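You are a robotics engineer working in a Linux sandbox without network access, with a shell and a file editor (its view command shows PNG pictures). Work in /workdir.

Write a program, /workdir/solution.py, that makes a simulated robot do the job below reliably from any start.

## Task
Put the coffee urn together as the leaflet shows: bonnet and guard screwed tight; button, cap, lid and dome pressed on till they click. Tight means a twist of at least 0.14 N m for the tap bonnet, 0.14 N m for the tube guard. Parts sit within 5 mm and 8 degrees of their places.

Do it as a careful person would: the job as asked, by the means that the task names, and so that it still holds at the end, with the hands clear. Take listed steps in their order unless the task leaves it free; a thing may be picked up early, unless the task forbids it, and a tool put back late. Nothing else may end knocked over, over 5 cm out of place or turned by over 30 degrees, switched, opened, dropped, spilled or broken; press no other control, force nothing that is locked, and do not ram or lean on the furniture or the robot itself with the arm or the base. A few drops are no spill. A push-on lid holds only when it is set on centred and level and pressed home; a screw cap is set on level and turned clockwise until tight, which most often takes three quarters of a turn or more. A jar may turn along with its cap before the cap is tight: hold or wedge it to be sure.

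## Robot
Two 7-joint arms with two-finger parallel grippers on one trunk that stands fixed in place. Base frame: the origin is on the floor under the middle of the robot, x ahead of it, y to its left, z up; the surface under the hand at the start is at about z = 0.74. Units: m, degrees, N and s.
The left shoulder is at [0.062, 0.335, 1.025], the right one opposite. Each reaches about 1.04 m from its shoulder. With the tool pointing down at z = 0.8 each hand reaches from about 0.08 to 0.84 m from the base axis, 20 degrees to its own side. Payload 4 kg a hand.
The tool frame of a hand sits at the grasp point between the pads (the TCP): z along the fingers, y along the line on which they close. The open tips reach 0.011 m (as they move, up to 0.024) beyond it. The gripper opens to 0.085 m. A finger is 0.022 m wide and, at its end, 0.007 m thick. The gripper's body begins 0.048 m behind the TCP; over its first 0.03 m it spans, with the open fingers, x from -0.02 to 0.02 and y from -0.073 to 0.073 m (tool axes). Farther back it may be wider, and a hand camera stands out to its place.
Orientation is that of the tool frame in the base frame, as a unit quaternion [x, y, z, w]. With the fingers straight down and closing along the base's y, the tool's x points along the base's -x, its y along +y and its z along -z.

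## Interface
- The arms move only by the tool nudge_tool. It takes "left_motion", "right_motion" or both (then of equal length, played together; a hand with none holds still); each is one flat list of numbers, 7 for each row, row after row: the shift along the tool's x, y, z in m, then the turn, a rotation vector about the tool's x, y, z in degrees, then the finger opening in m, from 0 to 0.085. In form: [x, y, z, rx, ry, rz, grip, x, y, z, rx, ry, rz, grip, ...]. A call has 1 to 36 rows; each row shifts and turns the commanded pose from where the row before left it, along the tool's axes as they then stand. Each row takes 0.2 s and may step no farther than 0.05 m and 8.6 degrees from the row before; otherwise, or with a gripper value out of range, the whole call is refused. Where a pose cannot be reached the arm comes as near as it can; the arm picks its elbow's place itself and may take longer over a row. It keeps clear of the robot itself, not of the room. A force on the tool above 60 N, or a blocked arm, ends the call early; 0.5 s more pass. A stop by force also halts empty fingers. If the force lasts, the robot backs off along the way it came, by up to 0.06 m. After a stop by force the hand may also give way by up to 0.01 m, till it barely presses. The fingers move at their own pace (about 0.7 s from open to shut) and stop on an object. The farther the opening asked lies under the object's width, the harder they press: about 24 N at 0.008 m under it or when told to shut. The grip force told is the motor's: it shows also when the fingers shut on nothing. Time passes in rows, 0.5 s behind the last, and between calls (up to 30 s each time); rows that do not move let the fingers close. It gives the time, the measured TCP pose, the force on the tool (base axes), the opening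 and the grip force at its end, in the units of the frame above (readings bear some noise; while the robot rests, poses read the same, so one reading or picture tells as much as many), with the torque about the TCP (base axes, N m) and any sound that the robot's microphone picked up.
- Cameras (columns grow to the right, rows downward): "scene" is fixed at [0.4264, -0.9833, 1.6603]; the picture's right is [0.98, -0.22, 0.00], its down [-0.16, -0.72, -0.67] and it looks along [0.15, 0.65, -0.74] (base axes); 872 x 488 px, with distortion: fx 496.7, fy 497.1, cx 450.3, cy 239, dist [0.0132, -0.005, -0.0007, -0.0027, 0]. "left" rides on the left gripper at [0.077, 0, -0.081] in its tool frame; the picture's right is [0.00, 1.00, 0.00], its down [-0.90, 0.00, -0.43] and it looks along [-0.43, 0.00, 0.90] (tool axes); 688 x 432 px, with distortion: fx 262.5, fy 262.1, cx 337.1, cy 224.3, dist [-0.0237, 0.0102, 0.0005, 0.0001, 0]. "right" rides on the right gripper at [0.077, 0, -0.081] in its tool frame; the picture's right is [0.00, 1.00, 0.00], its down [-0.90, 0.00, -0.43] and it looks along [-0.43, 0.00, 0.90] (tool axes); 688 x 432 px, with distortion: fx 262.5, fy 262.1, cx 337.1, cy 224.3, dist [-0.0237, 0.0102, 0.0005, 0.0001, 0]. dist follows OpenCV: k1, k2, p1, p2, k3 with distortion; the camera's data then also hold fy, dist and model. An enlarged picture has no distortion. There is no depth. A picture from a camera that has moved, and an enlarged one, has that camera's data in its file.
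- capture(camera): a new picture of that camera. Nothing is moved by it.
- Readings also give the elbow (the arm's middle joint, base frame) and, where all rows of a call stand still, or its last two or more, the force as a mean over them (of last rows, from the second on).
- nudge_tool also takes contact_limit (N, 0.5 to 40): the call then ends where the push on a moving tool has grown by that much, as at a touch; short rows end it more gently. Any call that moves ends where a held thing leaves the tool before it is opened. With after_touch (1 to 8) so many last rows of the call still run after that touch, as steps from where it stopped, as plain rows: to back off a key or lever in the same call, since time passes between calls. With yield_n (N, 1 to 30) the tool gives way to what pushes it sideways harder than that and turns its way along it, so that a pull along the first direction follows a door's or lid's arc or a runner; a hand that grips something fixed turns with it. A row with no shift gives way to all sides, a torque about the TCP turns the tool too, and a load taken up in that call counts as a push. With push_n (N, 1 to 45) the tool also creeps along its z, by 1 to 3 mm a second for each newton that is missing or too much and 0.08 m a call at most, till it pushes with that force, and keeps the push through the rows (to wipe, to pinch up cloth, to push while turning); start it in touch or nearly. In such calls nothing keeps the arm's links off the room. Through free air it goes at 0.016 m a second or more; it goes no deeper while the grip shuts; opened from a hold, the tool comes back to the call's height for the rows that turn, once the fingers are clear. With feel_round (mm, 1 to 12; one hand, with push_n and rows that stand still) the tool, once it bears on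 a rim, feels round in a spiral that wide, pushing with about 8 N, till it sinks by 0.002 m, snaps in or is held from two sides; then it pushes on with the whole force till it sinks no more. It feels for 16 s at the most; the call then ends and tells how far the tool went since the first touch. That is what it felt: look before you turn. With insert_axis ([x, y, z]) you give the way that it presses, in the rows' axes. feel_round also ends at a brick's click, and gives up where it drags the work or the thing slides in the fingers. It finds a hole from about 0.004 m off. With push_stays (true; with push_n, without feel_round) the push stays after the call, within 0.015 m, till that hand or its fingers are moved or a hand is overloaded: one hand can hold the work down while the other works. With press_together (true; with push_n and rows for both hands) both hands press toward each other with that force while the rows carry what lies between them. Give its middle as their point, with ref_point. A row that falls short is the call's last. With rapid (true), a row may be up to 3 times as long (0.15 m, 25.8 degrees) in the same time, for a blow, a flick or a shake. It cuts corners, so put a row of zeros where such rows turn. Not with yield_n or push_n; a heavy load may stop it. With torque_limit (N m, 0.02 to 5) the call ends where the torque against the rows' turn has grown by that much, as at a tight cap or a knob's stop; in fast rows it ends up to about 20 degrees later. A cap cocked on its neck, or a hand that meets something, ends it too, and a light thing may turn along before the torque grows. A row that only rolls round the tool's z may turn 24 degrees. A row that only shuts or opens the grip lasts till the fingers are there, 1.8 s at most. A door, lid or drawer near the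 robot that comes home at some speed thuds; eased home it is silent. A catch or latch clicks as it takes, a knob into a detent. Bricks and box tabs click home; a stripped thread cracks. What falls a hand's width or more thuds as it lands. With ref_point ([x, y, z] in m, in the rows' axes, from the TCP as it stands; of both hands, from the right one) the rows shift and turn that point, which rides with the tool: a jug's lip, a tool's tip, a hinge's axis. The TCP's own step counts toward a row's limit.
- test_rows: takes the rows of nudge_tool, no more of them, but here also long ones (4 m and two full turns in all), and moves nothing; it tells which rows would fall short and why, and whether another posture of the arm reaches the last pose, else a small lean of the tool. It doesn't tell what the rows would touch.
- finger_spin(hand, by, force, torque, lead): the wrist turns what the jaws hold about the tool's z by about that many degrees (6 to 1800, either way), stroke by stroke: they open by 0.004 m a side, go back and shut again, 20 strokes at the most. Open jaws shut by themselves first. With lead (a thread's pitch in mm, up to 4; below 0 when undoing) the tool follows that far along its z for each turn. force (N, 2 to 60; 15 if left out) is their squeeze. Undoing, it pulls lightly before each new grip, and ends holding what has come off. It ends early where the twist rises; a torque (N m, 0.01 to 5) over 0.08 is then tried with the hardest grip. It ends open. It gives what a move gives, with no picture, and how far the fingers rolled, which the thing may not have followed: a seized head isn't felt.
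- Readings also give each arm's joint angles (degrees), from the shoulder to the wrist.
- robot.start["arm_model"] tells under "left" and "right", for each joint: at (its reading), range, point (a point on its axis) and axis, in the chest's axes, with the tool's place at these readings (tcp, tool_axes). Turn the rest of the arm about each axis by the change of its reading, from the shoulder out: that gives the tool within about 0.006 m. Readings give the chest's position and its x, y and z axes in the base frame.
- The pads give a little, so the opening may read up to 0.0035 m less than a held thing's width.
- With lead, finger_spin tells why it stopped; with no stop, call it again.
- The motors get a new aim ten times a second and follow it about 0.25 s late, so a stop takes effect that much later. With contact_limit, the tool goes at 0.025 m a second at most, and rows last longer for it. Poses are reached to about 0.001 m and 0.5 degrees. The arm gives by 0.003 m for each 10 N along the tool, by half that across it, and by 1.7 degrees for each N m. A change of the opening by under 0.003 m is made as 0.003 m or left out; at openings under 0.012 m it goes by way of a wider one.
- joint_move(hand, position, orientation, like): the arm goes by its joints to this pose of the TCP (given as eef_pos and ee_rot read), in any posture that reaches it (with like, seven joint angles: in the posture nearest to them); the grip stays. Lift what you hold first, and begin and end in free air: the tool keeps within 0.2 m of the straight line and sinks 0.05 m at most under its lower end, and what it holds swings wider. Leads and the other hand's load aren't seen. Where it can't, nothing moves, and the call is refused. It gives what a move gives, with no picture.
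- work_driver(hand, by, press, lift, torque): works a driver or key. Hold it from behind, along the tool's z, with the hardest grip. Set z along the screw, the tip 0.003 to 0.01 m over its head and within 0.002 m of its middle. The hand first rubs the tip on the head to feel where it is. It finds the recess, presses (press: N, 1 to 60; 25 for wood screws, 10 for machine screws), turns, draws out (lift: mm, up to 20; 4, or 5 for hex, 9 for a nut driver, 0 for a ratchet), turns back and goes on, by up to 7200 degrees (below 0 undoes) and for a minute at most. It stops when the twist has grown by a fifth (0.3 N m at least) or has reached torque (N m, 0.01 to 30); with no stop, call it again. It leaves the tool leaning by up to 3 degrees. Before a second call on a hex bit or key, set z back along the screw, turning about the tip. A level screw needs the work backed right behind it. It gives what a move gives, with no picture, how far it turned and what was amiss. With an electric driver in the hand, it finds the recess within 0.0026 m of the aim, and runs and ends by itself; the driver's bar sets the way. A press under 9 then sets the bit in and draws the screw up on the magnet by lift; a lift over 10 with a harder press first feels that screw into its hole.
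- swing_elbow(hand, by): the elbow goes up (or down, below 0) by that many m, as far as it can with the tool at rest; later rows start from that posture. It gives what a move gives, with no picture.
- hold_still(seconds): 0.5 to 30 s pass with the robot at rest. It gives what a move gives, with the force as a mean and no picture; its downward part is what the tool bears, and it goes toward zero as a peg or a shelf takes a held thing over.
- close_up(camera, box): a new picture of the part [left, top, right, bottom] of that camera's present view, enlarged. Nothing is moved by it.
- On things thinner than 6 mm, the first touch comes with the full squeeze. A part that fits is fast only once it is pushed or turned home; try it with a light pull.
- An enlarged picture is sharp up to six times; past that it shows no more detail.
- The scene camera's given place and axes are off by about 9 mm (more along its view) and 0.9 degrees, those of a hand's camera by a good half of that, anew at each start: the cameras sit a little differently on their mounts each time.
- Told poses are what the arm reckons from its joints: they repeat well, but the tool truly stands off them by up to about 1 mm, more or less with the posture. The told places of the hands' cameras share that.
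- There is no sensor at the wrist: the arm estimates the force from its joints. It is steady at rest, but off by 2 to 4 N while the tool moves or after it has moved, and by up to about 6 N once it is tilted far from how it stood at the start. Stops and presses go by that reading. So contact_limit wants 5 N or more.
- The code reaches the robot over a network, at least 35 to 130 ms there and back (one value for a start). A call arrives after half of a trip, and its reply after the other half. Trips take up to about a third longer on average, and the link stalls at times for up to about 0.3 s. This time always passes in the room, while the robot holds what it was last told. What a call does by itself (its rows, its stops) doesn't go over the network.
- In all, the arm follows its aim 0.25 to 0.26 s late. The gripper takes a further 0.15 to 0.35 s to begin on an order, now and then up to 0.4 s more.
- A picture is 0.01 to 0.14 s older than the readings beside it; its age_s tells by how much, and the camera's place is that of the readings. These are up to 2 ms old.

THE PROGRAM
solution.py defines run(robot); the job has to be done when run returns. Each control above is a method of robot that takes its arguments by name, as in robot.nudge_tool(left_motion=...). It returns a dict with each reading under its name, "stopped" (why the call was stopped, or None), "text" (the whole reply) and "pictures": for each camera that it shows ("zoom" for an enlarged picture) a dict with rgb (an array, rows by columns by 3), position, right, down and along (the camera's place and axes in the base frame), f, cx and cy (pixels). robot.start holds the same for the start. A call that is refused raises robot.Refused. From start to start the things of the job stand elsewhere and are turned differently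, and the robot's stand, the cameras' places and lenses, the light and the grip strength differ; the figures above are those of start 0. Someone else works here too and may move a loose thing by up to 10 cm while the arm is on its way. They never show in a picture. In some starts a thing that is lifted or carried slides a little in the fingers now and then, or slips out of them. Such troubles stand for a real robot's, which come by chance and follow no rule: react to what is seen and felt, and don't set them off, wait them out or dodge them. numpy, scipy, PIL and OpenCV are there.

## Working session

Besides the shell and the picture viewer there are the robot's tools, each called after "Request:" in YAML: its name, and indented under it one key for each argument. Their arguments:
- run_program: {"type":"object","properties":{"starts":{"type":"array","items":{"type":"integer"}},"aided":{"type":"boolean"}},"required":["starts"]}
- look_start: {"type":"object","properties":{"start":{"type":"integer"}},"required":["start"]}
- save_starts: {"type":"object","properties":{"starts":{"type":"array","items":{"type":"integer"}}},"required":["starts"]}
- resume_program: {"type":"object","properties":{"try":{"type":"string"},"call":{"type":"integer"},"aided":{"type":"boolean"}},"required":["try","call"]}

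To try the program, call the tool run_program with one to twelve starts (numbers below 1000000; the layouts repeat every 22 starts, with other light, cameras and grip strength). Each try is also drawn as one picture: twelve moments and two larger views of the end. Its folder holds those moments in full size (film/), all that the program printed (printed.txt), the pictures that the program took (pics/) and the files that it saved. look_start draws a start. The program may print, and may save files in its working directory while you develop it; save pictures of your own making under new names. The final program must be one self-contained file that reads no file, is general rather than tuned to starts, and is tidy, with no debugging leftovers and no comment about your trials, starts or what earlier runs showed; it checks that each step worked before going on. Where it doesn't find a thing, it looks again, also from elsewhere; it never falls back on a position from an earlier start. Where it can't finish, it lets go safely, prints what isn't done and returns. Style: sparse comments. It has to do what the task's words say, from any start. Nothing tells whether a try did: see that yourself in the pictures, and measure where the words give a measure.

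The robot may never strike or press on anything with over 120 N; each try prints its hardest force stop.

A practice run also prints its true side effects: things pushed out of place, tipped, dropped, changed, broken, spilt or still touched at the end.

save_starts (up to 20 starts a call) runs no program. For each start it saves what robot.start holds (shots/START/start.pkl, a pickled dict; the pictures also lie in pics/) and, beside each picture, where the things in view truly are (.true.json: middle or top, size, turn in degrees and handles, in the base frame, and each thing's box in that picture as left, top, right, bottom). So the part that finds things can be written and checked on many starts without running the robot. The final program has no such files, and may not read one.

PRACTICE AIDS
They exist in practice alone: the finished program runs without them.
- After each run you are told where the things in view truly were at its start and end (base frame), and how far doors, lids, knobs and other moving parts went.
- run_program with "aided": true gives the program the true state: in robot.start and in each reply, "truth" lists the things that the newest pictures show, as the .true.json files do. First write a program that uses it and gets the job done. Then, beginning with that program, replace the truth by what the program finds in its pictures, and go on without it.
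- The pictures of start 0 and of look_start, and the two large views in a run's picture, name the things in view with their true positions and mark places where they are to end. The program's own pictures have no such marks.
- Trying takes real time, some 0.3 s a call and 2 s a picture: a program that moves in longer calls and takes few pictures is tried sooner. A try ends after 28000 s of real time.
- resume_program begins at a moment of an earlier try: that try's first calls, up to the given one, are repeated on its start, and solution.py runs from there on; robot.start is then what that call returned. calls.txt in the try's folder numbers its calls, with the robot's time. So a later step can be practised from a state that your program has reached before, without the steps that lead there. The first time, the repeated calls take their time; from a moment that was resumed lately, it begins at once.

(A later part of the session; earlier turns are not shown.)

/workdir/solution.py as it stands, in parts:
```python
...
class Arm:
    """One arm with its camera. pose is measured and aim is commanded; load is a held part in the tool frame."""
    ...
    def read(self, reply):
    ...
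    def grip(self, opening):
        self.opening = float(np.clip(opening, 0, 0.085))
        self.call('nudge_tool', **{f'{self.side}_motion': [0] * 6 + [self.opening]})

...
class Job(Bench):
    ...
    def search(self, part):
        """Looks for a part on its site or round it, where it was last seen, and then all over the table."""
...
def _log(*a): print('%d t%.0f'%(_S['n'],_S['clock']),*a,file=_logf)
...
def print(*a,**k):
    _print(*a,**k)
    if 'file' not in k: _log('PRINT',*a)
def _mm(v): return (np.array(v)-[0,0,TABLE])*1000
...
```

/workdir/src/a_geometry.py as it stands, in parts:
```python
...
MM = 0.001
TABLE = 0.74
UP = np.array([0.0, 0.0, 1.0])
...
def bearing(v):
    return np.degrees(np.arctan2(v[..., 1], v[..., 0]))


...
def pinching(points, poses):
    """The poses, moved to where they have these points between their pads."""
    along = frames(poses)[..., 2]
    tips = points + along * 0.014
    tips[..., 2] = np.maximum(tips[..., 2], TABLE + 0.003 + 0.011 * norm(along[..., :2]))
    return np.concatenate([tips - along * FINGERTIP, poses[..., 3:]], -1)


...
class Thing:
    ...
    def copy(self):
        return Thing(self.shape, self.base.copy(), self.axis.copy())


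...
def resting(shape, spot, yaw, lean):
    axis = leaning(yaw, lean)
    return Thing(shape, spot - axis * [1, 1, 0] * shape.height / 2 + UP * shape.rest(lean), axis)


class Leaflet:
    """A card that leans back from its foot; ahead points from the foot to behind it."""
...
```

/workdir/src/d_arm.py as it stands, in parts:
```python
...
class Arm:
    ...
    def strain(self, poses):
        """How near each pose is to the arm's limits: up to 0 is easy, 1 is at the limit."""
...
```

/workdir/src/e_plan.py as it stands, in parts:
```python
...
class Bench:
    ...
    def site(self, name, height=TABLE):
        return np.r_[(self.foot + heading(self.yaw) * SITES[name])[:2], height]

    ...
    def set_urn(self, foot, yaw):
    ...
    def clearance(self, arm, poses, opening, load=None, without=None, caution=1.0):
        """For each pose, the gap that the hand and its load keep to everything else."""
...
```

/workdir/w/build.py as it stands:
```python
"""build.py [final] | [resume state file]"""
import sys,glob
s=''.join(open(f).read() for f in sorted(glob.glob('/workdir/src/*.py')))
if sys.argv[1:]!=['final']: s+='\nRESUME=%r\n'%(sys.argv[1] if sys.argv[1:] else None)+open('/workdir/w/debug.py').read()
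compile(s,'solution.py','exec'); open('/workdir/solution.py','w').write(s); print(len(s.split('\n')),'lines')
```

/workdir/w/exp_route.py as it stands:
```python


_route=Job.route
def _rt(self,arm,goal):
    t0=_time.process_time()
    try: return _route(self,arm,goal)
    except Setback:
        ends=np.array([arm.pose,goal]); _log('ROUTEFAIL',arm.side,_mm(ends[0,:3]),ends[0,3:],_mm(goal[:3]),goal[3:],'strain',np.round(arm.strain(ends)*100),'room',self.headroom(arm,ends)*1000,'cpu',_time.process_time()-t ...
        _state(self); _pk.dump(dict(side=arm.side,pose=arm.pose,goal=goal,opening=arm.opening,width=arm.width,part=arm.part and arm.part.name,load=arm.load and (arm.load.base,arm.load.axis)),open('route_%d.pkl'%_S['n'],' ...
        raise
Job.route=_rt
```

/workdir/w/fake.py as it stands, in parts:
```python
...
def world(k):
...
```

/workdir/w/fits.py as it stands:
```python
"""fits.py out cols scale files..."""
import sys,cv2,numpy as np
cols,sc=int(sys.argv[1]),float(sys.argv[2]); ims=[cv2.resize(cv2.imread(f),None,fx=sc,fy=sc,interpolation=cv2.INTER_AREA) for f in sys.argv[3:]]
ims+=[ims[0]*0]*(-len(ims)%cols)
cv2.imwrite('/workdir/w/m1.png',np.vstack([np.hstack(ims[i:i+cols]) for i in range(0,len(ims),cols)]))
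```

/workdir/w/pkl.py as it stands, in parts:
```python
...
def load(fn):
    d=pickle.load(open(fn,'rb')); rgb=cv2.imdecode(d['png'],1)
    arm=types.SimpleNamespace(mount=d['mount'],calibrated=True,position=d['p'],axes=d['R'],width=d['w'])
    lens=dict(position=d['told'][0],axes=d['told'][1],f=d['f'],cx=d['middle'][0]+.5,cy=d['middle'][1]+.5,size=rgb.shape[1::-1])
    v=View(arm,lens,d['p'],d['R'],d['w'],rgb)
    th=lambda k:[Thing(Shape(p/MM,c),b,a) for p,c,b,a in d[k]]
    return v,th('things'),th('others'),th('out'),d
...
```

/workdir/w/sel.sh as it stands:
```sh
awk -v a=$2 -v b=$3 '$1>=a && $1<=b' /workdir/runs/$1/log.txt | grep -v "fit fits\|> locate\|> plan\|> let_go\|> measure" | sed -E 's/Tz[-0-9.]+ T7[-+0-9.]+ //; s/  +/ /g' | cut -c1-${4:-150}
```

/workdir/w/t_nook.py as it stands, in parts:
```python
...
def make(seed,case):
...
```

```bash
cd /workdir && cat w/slips.py | head -30; for n in 027 033 036 038; do python3 w/slips.py $n; done 2>&1 | cut -c1-170; cat w/exp_force.py | head -40
```

```text
import sys,re,glob,pickle,numpy as np
for f in sorted(f for a in sys.argv[1:] for f in glob.glob('/workdir/runs/%s*/log.txt'%a)):
    L=open(f).read().split('\n')
    for i,l in enumerate(L):
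        m=re.search(r'PRINT Trying again: the (.*) slipped',l)
        if not m: continue
        pos=[x for x in L[:i] if '    . ' in x][-1]; p=np.array(re.search(r'\[([^\]]*)\]',pos)[1].split(),float)
        t=int(l.split()[1][1:]); g=[x for x in L[:i] if '    . ' in x and not re.search(r' b-?\d',x) and 'left the tool' not in x][-1]; t0=int(g.split()[1][1:]); p0=np.array(re.search(r'\[([^\]]*)\]',g)[1].split(),float)
        nx=[x for x in L[i:] if 'fit fits' in x and '_locate' in x][:1]; out=''
        if nx:
            d=pickle.load(open(f[:-7]+nx[0].split()[3]+'.pkl','rb')); T=d['truth']; n=[k for k in T if k.endswith(m[1].split()[-1].replace('spreader','plate'))][0]; u=T['urn body']; a=np.radians(u['yaw']-90); c=np.array(u['centre'][:2])-0.053*np.array([np.cos(a),np.sin(a)])
            out='landed %.0f from hand, %.0f from urn, tilt %d'%(np.linalg.norm(np.array(T[n]['centre'][:2])*1000-p[:2]),1000*np.linalg.norm(c-T[n]['centre'][:2]),T[n]['tilt'])
        print(f.split('/')[3],m[1],'after %ds, %.0f mm across, %.0f up;'%(t-t0,np.linalg.norm((p-p0)[:2]),(p-p0)[2]),out)
027_start40 spreader after 0s, 0 mm across, 0 up; landed 38 from hand, 366 from urn, tilt 0
027_start40 spreader after 0s, 0 mm across, 0 up; landed 3 from hand, 369 from urn, tilt 0
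027_start49 sleeve after 0s, 0 mm across, 0 up; landed 20 from hand, 348 from urn, tilt 90
027_start49 sleeve after 0s, 0 mm across, 0 up; landed 139 from hand, 367 from urn, tilt 0
027_start52 guard after 0s, 0 mm across, 0 up; landed 34 from hand, 376 from urn, tilt 92
033_start66 guard after 0s, 0 mm across, 0 up; landed 145 from hand, 101 from urn, tilt 92
033_start66 sleeve after 0s, 0 mm across, 0 up; landed 227 from hand, 287 from urn, tilt 0
033_start66 spreader after 0s, 0 mm across, 0 up; landed 31 from hand, 235 from urn, tilt 0
033_start68 sight tube after 0s, 0 mm across, 0 up; landed 2 from hand, 221 from urn, tilt 0
033_start69 spreader after 0s, 0 mm across, 0 up; landed 44 from hand, 373 from urn, tilt 0
036_start80 cap after 0s, 0 mm across, 0 up; landed 77 from hand, 197 from urn, tilt 0
036_start80 cap after 0s, 0 mm across, 0 up; landed 104 from hand, 219 from urn, tilt 0
036_start85 plunger after 0s, 0 mm across, 0 up; landed 2 from hand, 280 from urn, tilt 0
036_start85 guard after 0s, 0 mm across, 0 up; landed 2 from hand, 318 from urn, tilt 0
036_start89 lid after 0s, 0 mm across, 0 up; landed 44 from hand, 496 from urn, tilt 0
038_start20 sleeve after 0s, 0 mm across, 0 up; landed 1 from hand, 166 from urn, tilt 0
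038_start20 sleeve after 0s, 0 mm across, 0 up; landed 3 from hand, 169 from urn, tilt 0
038_start20 lid after 0s, 0 mm across, 0 up; landed 27 from hand, 362 from urn, tilt 0
038_start20 dome after 0s, 0 mm across, 0 up; 
038_start42 sight tube after 0s, 0 mm across, 0 up; landed 49 from hand, 232 from urn, tilt 90
038_start43 lid after 0s, 0 mm across, 0 up; landed 4 from hand, 388 from urn, tilt 0

import random as _r
_mode={}
def _m(p): return _mode.setdefault(p.name,_r.choice(['room','room','drop','drop','none']))
_pl=Job.plan
def _plan(j,p):
    if _m(p)=='room': _mode[p.name]='none'; print('FORCE room',p.name); raise Cramped('forced')
    return _pl(j,p)
Job.plan=_plan
_sk=Arm.sink
def _sink(a,*x,**k):
    if _S['ctx']=='insert' and a.load and _m(a.part)=='drop':
        _mode[a.part.name]='none'; print('FORCE drop',a.part.name); o=a.opening; a.grip(a.width+0.004); a.grip(o)
    return _sk(a,*x,**k)
Arm.sink=_sink
```

```bash
cd /workdir && python3 - <<'E'
import re,glob,numpy as np
R=[]
for f in sorted(glob.glob('runs/0[23]*/log.txt')):
    if re.search('032_|034_|035_',f): continue
    L=open(f).read().split('\n')
    for i,l in enumerate(L):
        if 'slipped' in l and 'PRINT' in l:
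            M=[x for x in L[:i] if '    . ' in x][:-1]; k=0
            while k<len(M) and re.search(r' b-?\d',M[-1-k]): k+=1
            t=lambda x:int(x.split()[1][1:]); P=lambda x:np.array(re.search(r'\[([^\]]*)\]',x)[1].split(),float)
            d=P(M[-1])-P(M[-1-k]); R.append((t(M[-1])-t(M[-1-k]),int(np.hypot(*d[:2])),int(d[2])))
print(len(R),sorted(R))
E
cat > w/exp_drop.py <<'E'


import random as _r
_r.seed(_time.time())
_D=dict(done=set(),left=None)
_tu=Job.take_up
def _take(j,arm,part,height):
    _D['left']=None
    if part.name not in _D['done']:
        _D['done'].add(part.name)
        if _r.random()<0.6: _D['left']=_r.randint(4,15)
    return _tu(j,arm,part,height)
Job.take_up=_take
_fo=Arm.follow
def _follow(a,poses,**k):
    if a.load and _D['left'] is not None and not k:
        n=_D['left']
        if n<=len(poses):
            _D['left']=None; _fo(a,poses[:n]); _log('FORCE drop',a.part.name,_mm(a.position)); o=a.opening; a.grip(a.width+0.006); a.grip(o)
            return False
        _D['left']-=len(poses)
    return _fo(a,poses,**k)
Arm.follow=_follow
E
python3 w/build.py && cat w/exp_route.py w/exp_drop.py >> solution.py
```

```text
41 [(0, 0, 0), (0, 0, 0), (0, 0, 0), (0, 0, 0), (0, 0, 0), (0, 0, 0), (0, 0, 0), (0, 0, 0), (0, 0, 0), (0, 0, 0), (1, 0, 39), (1, 0, 40), (1, 0, 40), (1, 0, 40), (1, 0, 40), (1, 0, 41), (1, 0, 41), (1, 0, 41), (1, 0, 46), (1, 0, 47), (1, 1, 39), (2, 0, 39), (2, 0, 39), (2, 0, 39), (2, 0, 40), (2, 0, 41), (2, 0, 47), (3, 83, 89), (3, 89, 54), (3, 148, 52), (4, 1, 140), (4, 116, 107), (4, 145, 133), (4, 163, 99), (4, 199, 168), (4, 217, 196), (5, 50, 194), (5, 130, 156), (8, 123, 105), (14, 172, 152), (17, 200, 246)]
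1838 lines
```

Request:
run_program:
  starts: [108,96,97,98,99,100,101,102]
  aided: true

```text
start 108: the program ran to its end; ended at 1405 s after 870 calls; force stops 0; side effects: none; picture: runs/039_start108/film.png
truly, at the start (base frame, m): urn body middle [0.535, -0.114, 0.842], turned -175.0 degrees; tap plunger middle [0.533, -0.384, 0.765], turned -122.0 degrees; sight tube middle [0.734, -0.322, 0.787], turned -91.0 degrees; pump stem middle [0.616, -0.372, 0.804], turned -19.0 degrees; spacer sleeve middle [0.625, -0.303, 0.75], turned -161.0 degrees; coffee basket middle [0.749, 0.154, 0.76], turned -49.0 degrees; spreader plate middle [0.741, 0.344, 0.749], turned 82.0 degrees; tap bonnet middle [0.676, -0.292, 0.747], turned 88.0 degrees; tap button middle [0.437, -0.372, 0.749], turned -177.0 degrees; tube guard middle [0.501, -0.307, 0.752], turned 1.0 degrees; guard cap middle [0.599, -0.431, 0.747], turned 11.0 degrees; urn lid middle [0.537, 0.322, 0.76], turned 62.0 degrees; lid dome middle [0.707, -0.111, 0.754], turned 106.0 degrees
truly, at the end (base frame, m): urn body middle [0.531, -0.114, 0.842], turned -177.0 degrees; tap plunger middle [0.524, 0.005, 0.843], turned -67.0 degrees; pump stem middle [0.534, -0.167, 0.872], turned 136.0 degrees; coffee basket middle [0.534, -0.167, 0.901], turned -155.0 degrees; spreader plate middle [0.534, -0.167, 0.93], turned 35.0 degrees; tap button middle [0.524, 0.005, 0.867], turned -135.0 degrees; tube guard middle [0.527, -0.055, 0.88], turned 54.0 degrees; guard cap middle [0.527, -0.055, 0.924], turned 97.0 degrees; urn lid middle [0.534, -0.167, 0.958], turned 20.0 degrees; lid dome middle [0.534, -0.167, 0.983], turned 121.0 degrees
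Trying again: the bonnet slipped out of the fingers.
Trying again: the sight tube slipped out of the fingers.
Trying again: the stem slipped out of the fingers.
Trying again: the sleeve slipped out of the fingers.
Trying again: the basket slipped out of the fingers.
Trying again: the spreader slipped out of the fingers.
Trying again: the spreader is not where it was.
Trying again: the lid slipped out of the fingers.
Trying again: the dome slipped out of the fingers.
The urn is together.
calls 870, robot time 1405, cpu 146, mem 381 MB

start 96: the program ran to its end; ended at 1067 s after 656 calls; force stops 0; side effects: none; picture: runs/039_start96/film.png
truly, at the start (base frame, m): urn body middle [0.623, -0.081, 0.842], turned -98.0 degrees; tap plunger middle [0.494, 0.108, 0.765], turned 49.0 degrees; sight tube middle [0.607, -0.352, 0.787], turned -92.0 degrees; pump stem middle [0.782, -0.393, 0.804], turned 174.0 degrees; spacer sleeve middle [0.588, -0.449, 0.75], turned -82.0 degrees; coffee basket middle [0.715, 0.138, 0.76], turned 104.0 degrees; spreader plate middle [0.801, 0.346, 0.749], turned -133.0 degrees; tap bonnet middle [0.547, -0.303, 0.747], turned -88.0 degrees; tap button middle [0.695, -0.49, 0.749], turned 148.0 degrees; tube guard middle [0.712, -0.313, 0.752], turned 27.0 degrees; guard cap middle [0.435, -0.12, 0.747], turned -23.0 degrees; urn lid middle [0.474, 0.322, 0.76], turned 130.0 degrees; lid dome middle [0.426, 0.064, 0.754], turned -39.0 degrees; tube holder middle [0.607, -0.352, 0.751], turned -92.0 degrees
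truly, at the end (base frame, m): urn body middle [0.622, -0.082, 0.842], turned -98.0 degrees; tap plunger middle [0.505, -0.065, 0.843], turned 63.0 degrees; sight tube middle [0.564, -0.073, 0.878], turned -103.0 degrees; pump stem middle [0.782, -0.393, 0.804], turned 174.0 degrees; spacer sleeve middle [0.588, -0.449, 0.75], turned -82.0 degrees; coffee basket middle [0.715, 0.138, 0.76], turned 104.0 degrees; spreader plate middle [0.801, 0.346, 0.749], turned -133.0 degrees; tap bonnet middle [0.505, -0.065, 0.843], turned -68.0 degrees; tap button middle [0.505, -0.065, 0.867], turned -175.0 degrees; tube guard middle [0.6, -0.34, 0.773], turned -77.0 degrees; guard cap middle [0.435, -0.12, 0.747], turned -23.0 degrees; urn lid middle [0.474, 0.322, 0.76], turned 130.0 degrees; lid dome middle [0.426, 0.064, 0.754], turned -39.0 degrees; tube holder middle [0.606, -0.352, 0.751], turned -92.0 degrees
Trying again: the plunger slipped out of the fingers.
Trying again: the button slipped out of the fingers.
Trying again: the sight tube slipped out of the fingers.
Trying again: the guard slipped out of the fingers.
Trying again: the guard is not where it was.
Trying again: the guard is not where it was.
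Trying again: the guard is not where it was.
Trying again: the guard is not where it was.
Trying again: the guard is not where it was.
Trying again: no hand can get at the guard.
Trying again: no hand can get at the guard.
Trying again: the guard is not where it was.
Trying again: the guard is not where it was.
Trying again: the guard is not where it was.
Trying again: the guard is not where it was.
Stopping: the guard could not be fitted.
Not done: guard, cap, stem, sleeve, basket, spreader, lid, dome.
calls 656, robot time 1067, cpu 164, mem 381 MB

start 97: the program ran to its end; ended at 1782 s after 1169 calls; force stops 0; side effects: none; picture: runs/039_start97/film.png
truly, at the start (base frame, m): urn body middle [0.577, -0.069, 0.842], turned -91.0 degrees; tap plunger middle [0.562, -0.28, 0.765], turned 13.0 degrees; sight tube middle [0.712, -0.381, 0.787], turned -99.0 degrees; pump stem middle [0.541, -0.232, 0.804], turned 98.0 degrees; spacer sleeve middle [0.554, -0.362, 0.75], turned -168.0 degrees; coffee basket middle [0.718, 0.155, 0.76], turned 89.0 degrees; spreader plate middle [0.654, 0.317, 0.749], turned 38.0 degrees; tap bonnet middle [0.426, -0.297, 0.747], turned -70.0 degrees; tap button middle [0.443, -0.35, 0.749], turned 10.0 degrees; tube guard middle [0.492, -0.477, 0.752], turned -56.0 degrees; guard cap middle [0.628, -0.326, 0.747], turned 20.0 degrees; urn lid middle [0.428, 0.271, 0.76], turned 52.0 degrees; lid dome middle [0.398, 0.072, 0.754], turned -94.0 degrees; tube holder middle [0.712, -0.381, 0.751], turned -99.0 degrees; leaflet middle [0.893, -0.368, 0.873], turned -96.0 degrees
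truly, at the end (base frame, m): urn body middle [0.574, -0.07, 0.842], turned -91.0 degrees; tap plunger middle [0.455, -0.068, 0.843], turned 72.0 degrees; sight tube middle [0.515, -0.069, 0.878], turned -127.0 degrees; pump stem middle [0.627, -0.071, 0.872], turned -147.0 degrees; spacer sleeve middle [0.627, -0.072, 0.871], turned -49.0 degrees; coffee basket middle [0.627, -0.072, 0.901], turned 77.0 degrees; spreader plate middle [0.627, -0.071, 0.93], turned -101.0 degrees; tap bonnet middle [0.455, -0.068, 0.843], turned -26.0 degrees; tap button middle [0.455, -0.068, 0.867], turned -3.0 degrees; tube guard middle [0.515, -0.069, 0.88], turned 149.0 degrees; guard cap middle [0.515, -0.069, 0.924], turned -5.0 degrees; urn lid middle [0.627, -0.071, 0.958], turned -43.0 degrees; lid dome middle [0.627, -0.071, 0.983], turned 165.0 degrees
Trying again: the bonnet slipped out of the fingers.
Trying again: the button slipped out of the fingers.
Trying again: the button is not where it was.
Trying again: the button is not where it was.
Trying again: the sight tube slipped out of the fingers.
Trying again: the cap slipped out of the fingers.
Trying again: the stem slipped out of the fingers.
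Trying again: the stem slipped out of the fingers.
Trying again: the sleeve slipped out of the fingers.
Trying again: the sleeve is not where it was.
Trying again: the sleeve slipped out of the fingers.
Trying again: the sleeve slipped out of the fingers.
Trying again: the sleeve slipped out of the fingers.
Trying again: the basket slipped out of the fingers.
Trying again: the spreader slipped out of the fingers.
Trying again: the lid slipped out of the fingers.
The urn is together.
calls 1169, robot time 1782, cpu 175, mem 368 MB

start 98: the program ran to its end; ended at 1162 s after 727 calls; force stops 0; side effects: none; picture: runs/039_start98/film.png
truly, at the start (base frame, m): urn body middle [0.638, -0.055, 0.842], turned 92.0 degrees; tap plunger middle [0.475, -0.459, 0.765], turned -60.0 degrees; sight tube middle [0.616, -0.309, 0.787], turned -123.0 degrees; pump stem middle [0.567, -0.212, 0.804], turned -30.0 degrees; spacer sleeve middle [0.693, -0.238, 0.75], turned 69.0 degrees; coffee basket middle [0.856, 0.152, 0.76], turned -6.0 degrees; spreader plate middle [0.779, 0.396, 0.749], turned -36.0 degrees; tap bonnet middle [0.445, -0.36, 0.747], turned 153.0 degrees; tap button middle [0.792, -0.482, 0.749], turned -81.0 degrees; tube guard middle [0.656, -0.417, 0.752], turned 86.0 degrees; guard cap middle [0.588, -0.535, 0.747], turned -85.0 degrees; urn lid middle [0.508, 0.225, 0.76], turned 46.0 degrees; lid dome middle [0.416, -0.008, 0.754], turned 56.0 degrees; tube holder middle [0.616, -0.309, 0.751], turned -123.0 degrees
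truly, at the end (base frame, m): urn body middle [0.641, -0.054, 0.842], turned 92.0 degrees; sight tube middle [0.7, -0.052, 0.878], turned -161.0 degrees; pump stem middle [0.588, -0.056, 0.872], turned -47.0 degrees; coffee basket middle [0.589, -0.056, 0.901], turned -29.0 degrees; spreader plate middle [0.588, -0.056, 0.93], turned -83.0 degrees; tap bonnet middle [0.76, -0.05, 0.843], turned -91.0 degrees; tap button middle [0.76, -0.05, 0.867], turned -77.0 degrees; tube guard middle [0.7, -0.052, 0.88], turned -6.0 degrees; guard cap middle [0.7, -0.052, 0.924], turned -101.0 degrees; urn lid middle [0.588, -0.056, 0.958], turned -41.0 degrees; lid dome middle [0.588, -0.056, 0.983], turned 99.0 degrees; tube holder middle [0.615, -0.308, 0.751], turned -123.0 degrees
Trying again: the plunger slipped out of the fingers.
Trying again: the guard slipped out of the fingers.
Trying again: the spreader slipped out of the fingers.
Trying again: the lid slipped out of the fingers.
Trying again: the dome is not where it was.
Trying again: the dome slipped out of the fingers.
The urn is together.
calls 727, robot time 1162, cpu 106, mem 369 MB

start 99: the program ran to its end; ended at 1842 s after 1196 calls; force stops 0; side effects: urn dome on the floor; picture: runs/039_start99/film.png
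truly, at the start (base frame, m): urn body middle [0.63, -0.2, 0.842], turned -90.0 degrees; tap plunger middle [0.453, -0.048, 0.765], turned -1.0 degrees; sight tube middle [0.673, -0.476, 0.787], turned -104.0 degrees; pump stem middle [0.516, -0.402, 0.804], turned -66.0 degrees; spacer sleeve middle [0.411, -0.519, 0.75], turned -166.0 degrees; coffee basket middle [0.78, -0.01, 0.76], turned -106.0 degrees; spreader plate middle [0.754, 0.174, 0.749], turned -143.0 degrees; tap bonnet middle [0.6, -0.523, 0.747], turned 112.0 degrees; tap button middle [0.524, -0.559, 0.749], turned -53.0 degrees; tube guard middle [0.597, -0.368, 0.752], turned 112.0 degrees; guard cap middle [0.538, -0.671, 0.747], turned 144.0 degrees; urn lid middle [0.555, 0.185, 0.76], turned -79.0 degrees; lid dome middle [0.452, -0.332, 0.754], turned 56.0 degrees; tube holder middle [0.673, -0.476, 0.751], turned -104.0 degrees; leaflet middle [0.847, -0.6, 0.873], turned -82.0 degrees
truly, at the end (base frame, m): urn body middle [0.627, -0.201, 0.842], turned -92.0 degrees; tap plunger middle [0.508, -0.198, 0.843], turned -8.0 degrees; sight tube middle [0.568, -0.2, 0.878], turned -125.0 degrees; pump stem middle [0.681, -0.203, 0.872], turned -105.0 degrees; spacer sleeve middle [0.681, -0.203, 0.871], turned -56.0 degrees; coffee basket middle [0.681, -0.203, 0.901], turned -86.0 degrees; spreader plate middle [0.68, -0.203, 0.93], turned -134.0 degrees; tap bonnet middle [0.508, -0.198, 0.843], turned -79.0 degrees; tap button middle [0.508, -0.198, 0.867], turned -11.0 degrees; tube guard middle [0.568, -0.2, 0.88], turned 55.0 degrees; guard cap middle [0.568, -0.2, 0.924], turned -159.0 degrees; urn lid middle [0.68, -0.203, 0.958], turned -114.0 degrees; lid dome middle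 [0.25, -0.172, 0.014], turned 65.0 degrees; tube holder middle [0.672, -0.476, 0.751], turned -104.0 degrees
Trying again: the bonnet slipped out of the fingers.
Trying again: the sight tube slipped out of the fingers.
Trying again: the cap slipped out of the fingers.
Trying again: the sleeve slipped out of the fingers.
Trying again: the basket slipped out of the fingers.
Trying again: the spreader slipped out of the fingers.
Trying again: the lid slipped out of the fingers.
Trying again: the dome slipped out of the fingers.
Trying again: the dome is not to be seen.
Trying again: the dome is not to be seen.
Trying again: the dome is not to be seen.
Trying again: the dome is not to be seen.
Trying again: the dome is not to be seen.
Trying again: the dome is not to be seen.
Trying again: the dome is not to be seen.
Trying again: the dome is not to be seen.
Trying again: the dome is not to be seen.
Trying again: the dome is not to be seen.
Trying again: the dome is not to be seen.
Stopping: the dome could not be fitted.
Not done: dome.
calls 1196, robot time 1842, cpu 174, mem 395 MB

start 100: the program ran to its end; ended at 1198 s after 738 calls; force stops 0; side effects: none; picture: runs/039_start100/film.png
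truly, at the start (base frame, m): urn body middle [0.657, -0.13, 0.842], turned -86.0 degrees; tap plunger middle [0.532, -0.468, 0.765], turned -112.0 degrees; sight tube middle [0.689, -0.427, 0.787], turned -94.0 degrees; pump stem middle [0.709, -0.311, 0.804], turned 4.0 degrees; spacer sleeve middle [0.437, -0.364, 0.75], turned -106.0 degrees; coffee basket middle [0.717, 0.135, 0.76], turned -22.0 degrees; spreader plate middle [0.824, 0.312, 0.749], turned -120.0 degrees; tap bonnet middle [0.528, 0.038, 0.747], turned 177.0 degrees; tap button middle [0.463, -0.538, 0.749], turned 6.0 degrees; tube guard middle [0.536, -0.34, 0.752], turned 134.0 degrees; guard cap middle [0.598, -0.49, 0.747], turned -19.0 degrees; urn lid middle [0.519, 0.294, 0.76], turned -143.0 degrees; lid dome middle [0.461, -0.112, 0.754], turned -127.0 degrees
truly, at the end (base frame, m): urn body middle [0.655, -0.131, 0.842], turned -86.0 degrees; tap plunger middle [0.537, -0.14, 0.843], turned -97.0 degrees; sight tube middle [0.597, -0.136, 0.878], turned -57.0 degrees; pump stem middle [0.708, -0.128, 0.872], turned -12.0 degrees; spacer sleeve middle [0.709, -0.127, 0.871], turned 18.0 degrees; coffee basket middle [0.709, -0.128, 0.901], turned -51.0 degrees; spreader plate middle [0.709, -0.128, 0.93], turned 167.0 degrees; tap bonnet middle [0.537, -0.14, 0.843], turned -179.0 degrees; tap button middle [0.537, -0.14, 0.867], turned 86.0 degrees; tube guard middle [0.596, -0.136, 0.88], turned 126.0 degrees; guard cap middle [0.596, -0.136, 0.924], turned 2.0 degrees; urn lid middle [0.708, -0.128, 0.958], turned 154.0 degrees; lid dome middle [0.708, -0.128, 0.983], turned -64.0 degrees
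Trying again: the plunger slipped out of the fingers.
Trying again: the bonnet slipped out of the fingers.
Trying again: the button slipped out of the fingers.
Trying again: the sight tube slipped out of the fingers.
Trying again: the cap slipped out of the fingers.
Trying again: the cap is not where it was.
Trying again: the stem slipped out of the fingers.
Trying again: the basket slipped out of the fingers.
The urn is together.
calls 738, robot time 1198, cpu 111, mem 379 MB

start 101: the program ran to its end; ended at 2276 s after 1421 calls; force stops 0; side effects: urn dome on the floor; picture: runs/039_start101/film.png
truly, at the start (base frame, m): urn body middle [0.667, -0.174, 0.842], turned -170.0 degrees; tap plunger middle [0.403, -0.562, 0.765], turned -106.0 degrees; sight tube middle [0.605, -0.477, 0.787], turned -65.0 degrees; pump stem middle [0.698, -0.409, 0.804], turned 19.0 degrees; spacer sleeve middle [0.423, -0.234, 0.75], turned -29.0 degrees; coffee basket middle [0.746, 0.085, 0.76], turned -83.0 degrees; spreader plate middle [0.724, 0.296, 0.749], turned 112.0 degrees; tap bonnet middle [0.577, -0.357, 0.747], turned -17.0 degrees; tap button middle [0.692, -0.476, 0.749], turned -159.0 degrees; tube guard middle [0.486, -0.4, 0.752], turned 18.0 degrees; guard cap middle [0.47, -0.271, 0.747], turned 90.0 degrees; urn lid middle [0.484, 0.149, 0.76], turned -126.0 degrees; lid dome middle [0.42, -0.028, 0.754], turned -164.0 degrees; tube holder middle [0.605, -0.477, 0.751], turned -65.0 degrees; leaflet middle [0.852, -0.555, 0.873], turned -90.0 degrees
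truly, at the end (base frame, m): urn body middle [0.666, -0.172, 0.842], turned -171.0 degrees; sight tube middle [0.657, -0.114, 0.878], turned 43.0 degrees; pump stem middle [0.675, -0.224, 0.872], turned -68.0 degrees; spacer sleeve middle [0.676, -0.225, 0.871], turned 73.0 degrees; coffee basket middle [0.675, -0.224, 0.901], turned -118.0 degrees; spreader plate middle [0.674, -0.225, 0.93], turned 97.0 degrees; tap bonnet middle [0.648, -0.055, 0.843], turned 59.0 degrees; tap button middle [0.648, -0.055, 0.867], turned -23.0 degrees; tube guard middle [0.657, -0.114, 0.88], turned -15.0 degrees; guard cap middle [0.657, -0.114, 0.924], turned 164.0 degrees; urn lid middle [0.675, -0.225, 0.958], turned -163.0 degrees; lid dome middle [0.296, -0.168, 0.014], turned -83.0 degrees; tube holder middle [0.605, -0.481, 0.751], turned -70.0 degrees
Trying again: the plunger slipped out of the fingers.
Trying again: the bonnet slipped out of the fingers.
Trying again: the button slipped out of the fingers.
Trying again: the fingers met something above the button.
Trying again: the fingers met something above the button.
Trying again: the fingers met something above the button.
Trying again: the fingers met something above the button.
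Trying again: the sight tube slipped out of the fingers.
Trying again: the guard is not where it was.
Trying again: the cap slipped out of the fingers.
Trying again: the stem slipped out of the fingers.
Trying again: the fingers met something above the stem.
Trying again: the sleeve slipped out of the fingers.
Trying again: the dome slipped out of the fingers.
Trying again: the dome is not to be seen.
Trying again: the dome is not to be seen.
Trying again: the dome is not to be seen.
Trying again: the dome is not to be seen.
Trying again: the dome is not to be seen.
Trying again: the dome is not to be seen.
Trying again: the dome is not to be seen.
Trying again: the dome is not to be seen.
Trying again: the dome is not to be seen.
Trying again: the dome is not to be seen.
Trying again: the dome is not to be seen.
Stopping: the dome could not be fitted.
Not done: dome.
calls 1421, robot time 2276, cpu 219, mem 375 MB

start 102: the program ran to its end; ended at 1084 s after 661 calls; force stops 0; side effects: none; picture: runs/039_start102/film.png
truly, at the start (base frame, m): urn body middle [0.589, -0.233, 0.842], turned 178.0 degrees; tap plunger middle [0.602, -0.416, 0.765], turned -31.0 degrees; sight tube middle [0.51, -0.411, 0.787], turned -78.0 degrees; pump stem middle [0.37, -0.376, 0.804], turned -133.0 degrees; spacer sleeve middle [0.618, -0.53, 0.75], turned -44.0 degrees; coffee basket middle [0.795, -0.042, 0.76], turned 98.0 degrees; spreader plate middle [0.831, 0.195, 0.749], turned -57.0 degrees; tap bonnet middle [0.677, -0.408, 0.747], turned -74.0 degrees; tap button middle [0.383, -0.232, 0.749], turned -16.0 degrees; tube guard middle [0.596, -0.604, 0.752], turned 91.0 degrees; guard cap middle [0.507, -0.551, 0.747], turned -113.0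 degrees; urn lid middle [0.492, 0.179, 0.76], turned -105.0 degrees; lid dome middle [0.482, 0.015, 0.754], turned 110.0 degrees; tube holder middle [0.51, -0.411, 0.751], turned -78.0 degrees
truly, at the end (base frame, m): urn body middle [0.587, -0.228, 0.842], turned 178.0 degrees; tap plunger middle [0.592, -0.109, 0.843], turned 30.0 degrees; sight tube middle [0.59, -0.169, 0.878], turned -164.0 degrees; pump stem middle [0.585, -0.281, 0.872], turned -119.0 degrees; spacer sleeve middle [0.667, -0.32, 0.749], turned -32.0 degrees; coffee basket middle [0.795, -0.042, 0.76], turned 98.0 degrees; spreader plate middle [0.831, 0.195, 0.749], turned -57.0 degrees; tap bonnet middle [0.592, -0.11, 0.843], turned 25.0 degrees; tap button middle [0.592, -0.109, 0.867], turned -26.0 degrees; tube guard middle [0.59, -0.17, 0.88], turned -7.0 degrees; guard cap middle [0.59, -0.17, 0.924], turned -34.0 degrees; urn lid middle [0.492, 0.179, 0.76], turned -105.0 degrees; lid dome middle [0.482, 0.015, 0.754], turned 110.0 degrees; tube holder middle [0.51, -0.411, 0.751], turned -78.0 degrees
Trying again: the sight tube slipped out of the fingers.
Trying again: the cap slipped out of the fingers.
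Trying again: the sleeve slipped out of the fingers.
Trying again: no hand can get at the sleeve.
Trying again: no hand can get at the sleeve.
Trying again: no hand can get at the sleeve.
Trying again: the sleeve is not where it was.
Trying again: the sleeve is not where it was.
Trying again: no hand can get at the sleeve.
Trying again: no hand can get at the sleeve.
Trying again: no hand can get at the sleeve.
Trying again: the sleeve is not where it was.
Trying again: the sleeve is not where it was.
Trying again: no hand can get at the sleeve.
Stopping: the sleeve could not be fitted.
Not done: sleeve, basket, spreader, lid, dome.
calls 661, robot time 1084, cpu 116, mem 387 MB
```

```bash
cd /workdir && grep -h "FORCE drop" runs/039_*/log.txt | wc -l; grep "FORCE drop dome" runs/039_*/log.txt | cut -c1-90; grep "ROUTEFAIL" runs/039_*/log.txt | cut -c1-200; L=runs/039_start101/log.txt; n=$(grep -n "met something above the button" $L | head -1 | cut -d: -f1); sed -n "$((n-12)),$((n))p" $L | cut -c1-170; grep "< locate\|< plan\|PRINT" $L | awk '/met something above the button/{c++} c>=1 && c<=4' | head -16 | cut -c1-120;  n=$(grep -n "met something above the stem" $L | head -1 | cut -d: -f1); sed -n "$((n-8)),$((n))p" $L | cut -c1-170; a=$(ls runs/039_start101/fits/*button_locate.jpg | sed -n '7,9p;13p'); b=$(ls runs/039_start96/fits/*guard_locate.jpg | sed -n '5p;8p'); c=$(ls runs/039_start102/fits/*sleeve_locate.jpg | sed -n '4p;6p'); python3 w/fits.py 4 0.5 $a $b $c
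```

```text
52
runs/039_start101/log.txt:952 t1574 FORCE drop dome [454.8 -58.5 119.8]
runs/039_start108/log.txt:792 t1274 FORCE drop dome [ 705.9 -111.5  106.8]
runs/039_start98/log.txt:653 t1045 FORCE drop dome [417.3 -88.1 261.8]
runs/039_start99/log.txt:746 t1217 FORCE drop dome [ 478.4 -279.6  189.2]
260 t477 > plan button
260 t477 > make_room button
261 t481     . r  6  [ 638.5 -450.5   67.7] [40.9  0.5] F [-0.2  0.1  0.8] Tz-0.01 T7-0.01 w34.3  q-17,51,-11 
261 t481 > locate right button
262 t481   fit fits/035_button_locate q0.76 shift [-0.8  0.6  0.4] turn 0.0
262 t481   fit fits/036_button_locate q0.32 shift [0.4 1.7 0.1] turn 3.3
262 t481   fit fits/037_button_locate q0.24 shift [ 1.4  0.4 -0.1] turn 0.0
262 t481 < locate err [-0.   1.   0.5] tilt 0.0/0 cpu1.6
263 t484     . r  1  [ 638.1 -450.1   67.1] [41.   0.5] F [0.4 1.1 0.2] Tz0.02 T7+0.02 w34.3   
264 t485     . r  2  [ 638.  -448.6   67.1] [41.   0.5] F [ 0.9 -0.2  2.3] Tz0.02 T7+0.02 w34.3   
265 t487     . r  9 c6 [ 639.1 -448.6   38. ] [41.2  0.9] F [0.8 0.3 2.6] Tz-0.03 T7-0.03 w34.3   stopped in row 9 (right hand): the force on the tool changed by as much 
266 t488     . r  3  [ 637.4 -448.4   67.1] [41.2  0.4] F [ 0.  -0.3  0. ] Tz-0.09 T7-0.09 w34.3   
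266 t488 PRINT Trying again: the fingers met something above the button.
266 t488 PRINT Trying again: the fingers met something above the button.
268 t491 < locate err [-0.3  0.8  0.5] tilt 0.0/0 cpu1.6
272 t498 PRINT Trying again: the fingers met something above the button.
274 t500 < locate err [0.2 0.8 0.5] tilt 0.0/0 cpu1.5
280 t510 PRINT Trying again: the fingers met something above the button.
282 t513 < locate err [-0.1  0.8  0.5] tilt 0.0/0 cpu1.5
286 t520 PRINT Trying again: the fingers met something above the button.
288 t522 < locate err [-0.3  0.7  0.5] tilt 0.0/0 cpu1.4
303 t548 < plan right [-23.3  10. ] None [55.6 10. ] cpu0.2
308 t556 < locate err [0.2 1.2 0.5] tilt 0.0/0 cpu1.4
333 t587 < plan right [-14.6   0. ] None [80.4  0. ] cpu0.2
337 t594 < locate err [-0.   1.7  0.5] tilt 0.0/0 cpu0.6
348 t611 PRINT Trying again: the sight tube slipped out of the fingers.
357 t622 < plan right [-10.1   0. ] None [80.4  0. ] cpu0.1
360 t627 < locate err [2.6 0.9 5.5] tilt 0.0/0 cpu0.7
418 t700 < plan right [15.  0.] [493.9 -76.1  13.7] [45.  0.] cpu1.1
673 t1127   fit fits/107_stem_locate q0.52 shift [-4.   2.7  0.2] turn 2.9
673 t1127 < locate err [-0.3  0.8  0.2] tilt 97.6/98 cpu2.0
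674 t1131     . r  4  [ 805.6 -351.7  204.8] [20.6 33.5] F [1.1 0.5 0.4] Tz-0.07 T7-0.09 w26.0   
675 t1132     . r  3  [ 838.5 -287.7  186.5] [35.6 21.4] F [ 0.9 -0.3  1.1] Tz0.01 T7-0.11 w26.0   
676 t1134    TRUTH moved leaflet [ 858. -554.  133.] -91.0 0 -> [ 866. -563.  133.] -93.0 0
676 t1134     . r  3  [ 839.2 -288.1   87.2] [35.5 21.5] F [ 1.6  0.1 -0.6] Tz0.10 T7-0.02 w26.0   
677 t1136     . r  12 c6 [ 838.9 -287.9   68.2] [35.5 21.4] F [ 0.1 -0.3  1. ] Tz0.10 T7+0.04 w26.0   stopped in row 6 (right hand): the force on the tool changed by as m
678 t1137     . r  2  [ 838.1 -287.4   87.1] [35.5 21.4] F [1.  0.7 0.1] Tz0.06 T7-0.03 w26.0   
678 t1137 PRINT Trying again: the fingers met something above the stem.
```

View /workdir/w/m1.png

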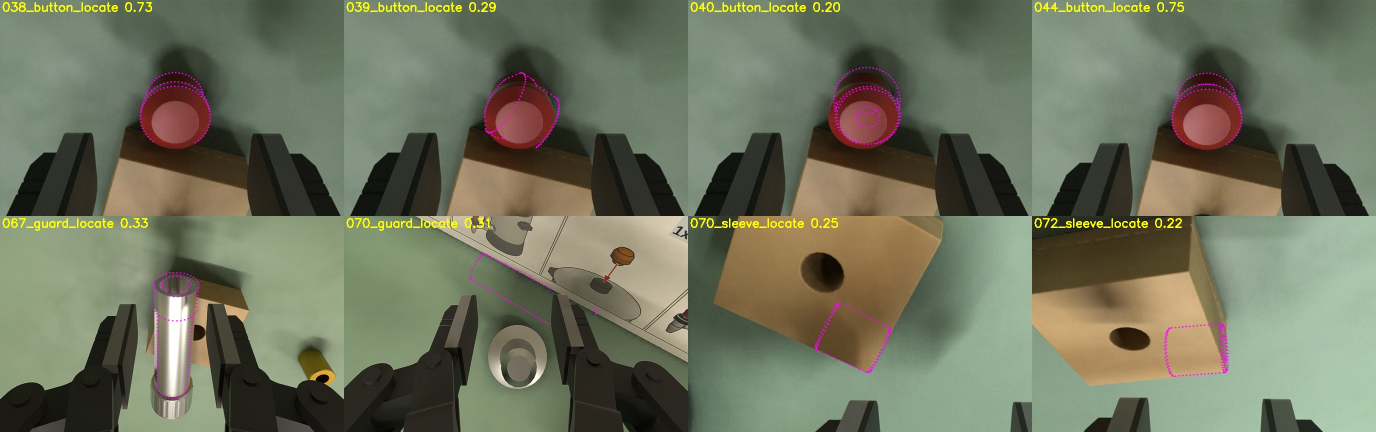

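```bash
cd /workdir && grep "TRUTH moved leaflet" runs/0[23]*/log.txt | cut -c1-130; grep -h "MARGIN" runs/03[3-9]*/log.txt | grep -o "leaf .*" | tr '\n' ' '; echo; grep -h "leaf" runs/039_start101/log.txt | cut -c1-200 | head -3; python3 - <<'E'
import pickle,glob,numpy as np
np.set_printoptions(precision=3,suppress=True)
f=sorted(glob.glob('/workdir/runs/039_start101/state_*.pkl'),key=lambda f:int(f.split('_')[-1][:-4]))[0]
print(pickle.load(open(f,'rb'))['leaflet'])
w=pickle.load(open('/workdir/runs/039_start101/wide.pkl','rb')); print(w[1].get('leaflet'))
E
sh w/sel.sh 039_start101 668 678 | cut -c1-150
```

```text
runs/024_start36/log.txt:644 t1080    TRUTH moved leaflet [ 861. -509.  133.] -90.0 0 -> [ 876. -511.  133.] -89.0 0
runs/039_start101/log.txt:672 t1127    TRUTH moved leaflet [ 852. -555.  133.] -90.0 0 -> [ 858. -554.  133.] -91.0 0
runs/039_start101/log.txt:676 t1134    TRUTH moved leaflet [ 858. -554.  133.] -91.0 0 -> [ 866. -563.  133.] -93.0 0
leaf [ -3. -13.] leaf [12. -6.] leaf [1. 1.] leaf [ 5. -0.] leaf [-3. -6.] leaf [ 1. -3.] leaf [3. 2.] leaf [4. 2.] leaf [ 6. -1.] leaf [-0. -5.] leaf [10. -5.] leaf [  8. -14.] leaf [-2.  1.] leaf [ 4. -6.] leaf [ 6. -1.] leaf [-0. -5.] leaf [10. -1.] leaf [  8. -14.] leaf [-2.  1.] leaf [ 4. -6.] leaf [ 5. -9.] leaf [3. 3.] leaf [4. 6.] leaf [-1. -4.] leaf [1. 3.] leaf [ 1. -6.] leaf [-0. -5.] leaf [8. 9.] leaf [ 2. -7.] leaf [ 6. -9.] leaf [  6. -17.] leaf [ 6. -7.] leaf [ 7. -8.] leaf [-0.  4.] leaf [ 8. -7.] leaf [  3. -46.] leaf [ 5. -5.] leaf [ 2. -0.] leaf [ 5. -1.] leaf [ 16. -10.] leaf [ 5. -1.] leaf [ 1. -9.] 
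34 t45 MARGIN urn err [ 3.2 -1.6] 1.0  plung 10/2(body 44) e0| lid 32/20(basket 11) e1| leaf [  3. -46.]
672 t1127    TRUTH moved leaflet [ 852. -555.  133.] -90.0 0 -> [ 858. -554.  133.] -91.0 0
676 t1134    TRUTH moved leaflet [ 858. -554.  133.] -91.0 0 -> [ 866. -563.  133.] -93.0 0
(array([ 0.757, -0.601,  0.74 ]), np.float64(0.0))
{'name': 'leaflet', 'centre': [0.852, -0.555, 0.873], 'size': [0.42, 0.193, 0.265], 'yaw': -90.0, 'tilt': 0, 'foot_top_z': [0.74, 1.005]}
668 t1119 . r 6 [ 608.6 -399.1 243. ] [34.2 25. ] F [1.5 0. 1.5] w18.0 q-35,28,-25 
669 t1120 . r 6 [ 646.8 -456.7 242.9] [69.1 25.1] F [ 0.9 1. -0.9] w18.0 q-38,47,-32 
670 t1122 . r swing b0.040833825669092536 [ 646.8 -456.7 242.9] [69.1 25.1] F [-0.3 0.7 1.8] w18.0 q-38,46,-31 right hand out of reach, approached as 
671 t1122 < search err [ 3.8 -1.9 0.2] tilt 97.6/98 cpu1.7
671 t1122 > pick stem
671 t1122 > make_room stem
672 t1127 TRUTH moved leaflet [ 852. -555. 133.] -90.0 0 -> [ 858. -554. 133.] -91.0 0
672 t1127 . r 6 [ 778.3 -336.8 86.8] [35.9 21.3] F [-0.8 -0.4 3.9] w25.5 q-13,57,-14 
673 t1127 < locate err [-0.3 0.8 0.2] tilt 97.6/98 cpu2.0
674 t1131 . r 4 [ 805.6 -351.7 204.8] [20.6 33.5] F [1.1 0.5 0.4] w26.0 
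675 t1132 . r 3 [ 838.5 -287.7 186.5] [35.6 21.4] F [ 0.9 -0.3 1.1] w26.0 
676 t1134 TRUTH moved leaflet [ 858. -554. 133.] -91.0 0 -> [ 866. -563. 133.] -93.0 0
676 t1134 . r 3 [ 839.2 -288.1 87.2] [35.5 21.5] F [ 1.6 0.1 -0.6] w26.0 
677 t1136 . r 12 c6 [ 838.9 -287.9 68.2] [35.5 21.4] F [ 0.1 -0.3 1. ] w26.0 stopped in row 6 (right hand): the force on the tool changed by as much a
678 t1137 . r 2 [ 838.1 -287.4 87.1] [35.5 21.4] F [1. 0.7 0.1] w26.0 
678 t1137 PRINT Trying again: the fingers met something above the stem.
678 t1137 > pick stem
678 t1137 > make_room stem
```

```bash
cd /workdir && cat w/t_scan.py | head -20; cat > w/t_rake.py <<'E'
from t_nook import *
cases=[make(*c) for c in [(1,42),(1,52),(1,53),(1,63),(1,76),(2,36),(2,80),(2,149)]]
j=world(14); p=j.parts[7]
for q in j.parts[:7]: q.base,q.axis,q.fitted=j.site(q.site,q.seat),UP,True
j.set_urn(np.array([0.585,-0.281]),88.); d=pickle.load(open(sorted(glob.glob('/workdir/runs/039_start102/state_*.pkl'))[0],'rb')); j.leaflet=Leaflet(*d['leaflet']); print(d['leaflet'])
r=resting(p.shape,np.array([0.667,-0.32,TABLE]),-32,90); p.base,p.axis=r.base,r.axis; cases.append((j,p))
for j,p in cases:
    s=p.name
    for arm in j.arms:
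        n=5000; yaws,tilts=j.random.uniform([-180,-50],[180,62],(n,2)).T
        poses=np.c_[np.zeros((n,3)),bearing(p.centre-arm.shoulder)+yaws,tilts]
        pts=p.centre+np.c_[j.random.uniform(-1,1,(n,2))*(p.extent+0.01),np.zeros(n)]; pts[:,2]=TABLE; poses=pinching(pts,poses)
        ok=arm.strain(poses)<1; ok[ok]=j.clearance(arm,poses[ok],0.0,without=p,caution=0.35)>1.2*MM
        touch=ok.copy(); touch[ok]=j.clearance(arm,poses[ok],0.0,caution=0.35)<0.0005
        s+='  %s free %d touching %d'%(arm.side,ok.sum(),touch.sum())
    print(s)
E
cd w && python3 t_rake.py
```

```text
"""t_scan.py run part n0 n1 : scan offline on the wide views of a search"""
exec(open('/workdir/w/fake.py').read().split("if __name__")[0])
import types
def world_of(run,n0,n1):
    W,T0,T=pickle.load(open('/workdir/runs/%s/wide.pkl'%run,'rb')); V=[]
    for d in W:
        if n0<=d['n']<=n1:
            rgb=cv2.imdecode(d['png'],1); arm=types.SimpleNamespace(mount=d['mount'],calibrated=True)
            V.append(View(arm,dict(position=d['told'][0],axes=d['told'][1],f=d['f'],cx=d['middle'][0]+.5,cy=d['middle'][1]+.5,size=rgb.shape[1::-1]),d['p'],d['R'],d['w'],rgb))
    st=sorted(glob.glob('/workdir/runs/%s/state_*.pkl'%run),key=lambda f:int(f.split('_')[-1][:-4]))[0]; d=pickle.load(open(st,'rb'))
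    j=Job(Fake(0)); j.area=d['area']; j.leaflet=Leaflet(*d['leaflet']); j.holder=Thing(HOLDER,d['holder'])
    for p,s in zip(j.parts,d['parts']): p.base,p.axis=s[:2]
    j.set_urn(d['foot'],d['yaw'])
    for p in j.parts:
        t=T[NAMES[p.name]]
        if norm(p.centre-t['centre'])>0.01: r=resting(p.shape,np.r_[t['centre'][:2],TABLE],0,t['tilt']); p.base,p.axis=r.base,r.axis
    return j,V,T
if __name__=='__main__':
    run,name,n0,n1=sys.argv[1:5]; j,V,T=world_of(run,int(n0),int(n1)); p={p.name:p for p in j.parts}[name]; true=p.copy(); p.base=None; p.fallen=True
    j.mask(V); known=[*j.solids(p,j.holder),j.leaflet]
(array([ 0.768, -0.514,  0.74 ]), np.float64(0.0))
dome  left free 50 touching 38  right free 30 touching 22
stem  left free 316 touching 107  right free 346 touching 72
button  left free 0 touching 0  right free 88 touching 73
spreader  left free 201 touching 108  right free 83 touching 42
spreader  left free 300 touching 138  right free 142 touching 64
plunger  left free 386 touching 142  right free 527 touching 189
button  left free 0 touching 0  right free 0 touching 0
dome  left free 31 touching 17  right free 4 touching 1
sleeve  left free 0 touching 0  right free 79 touching 70
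```

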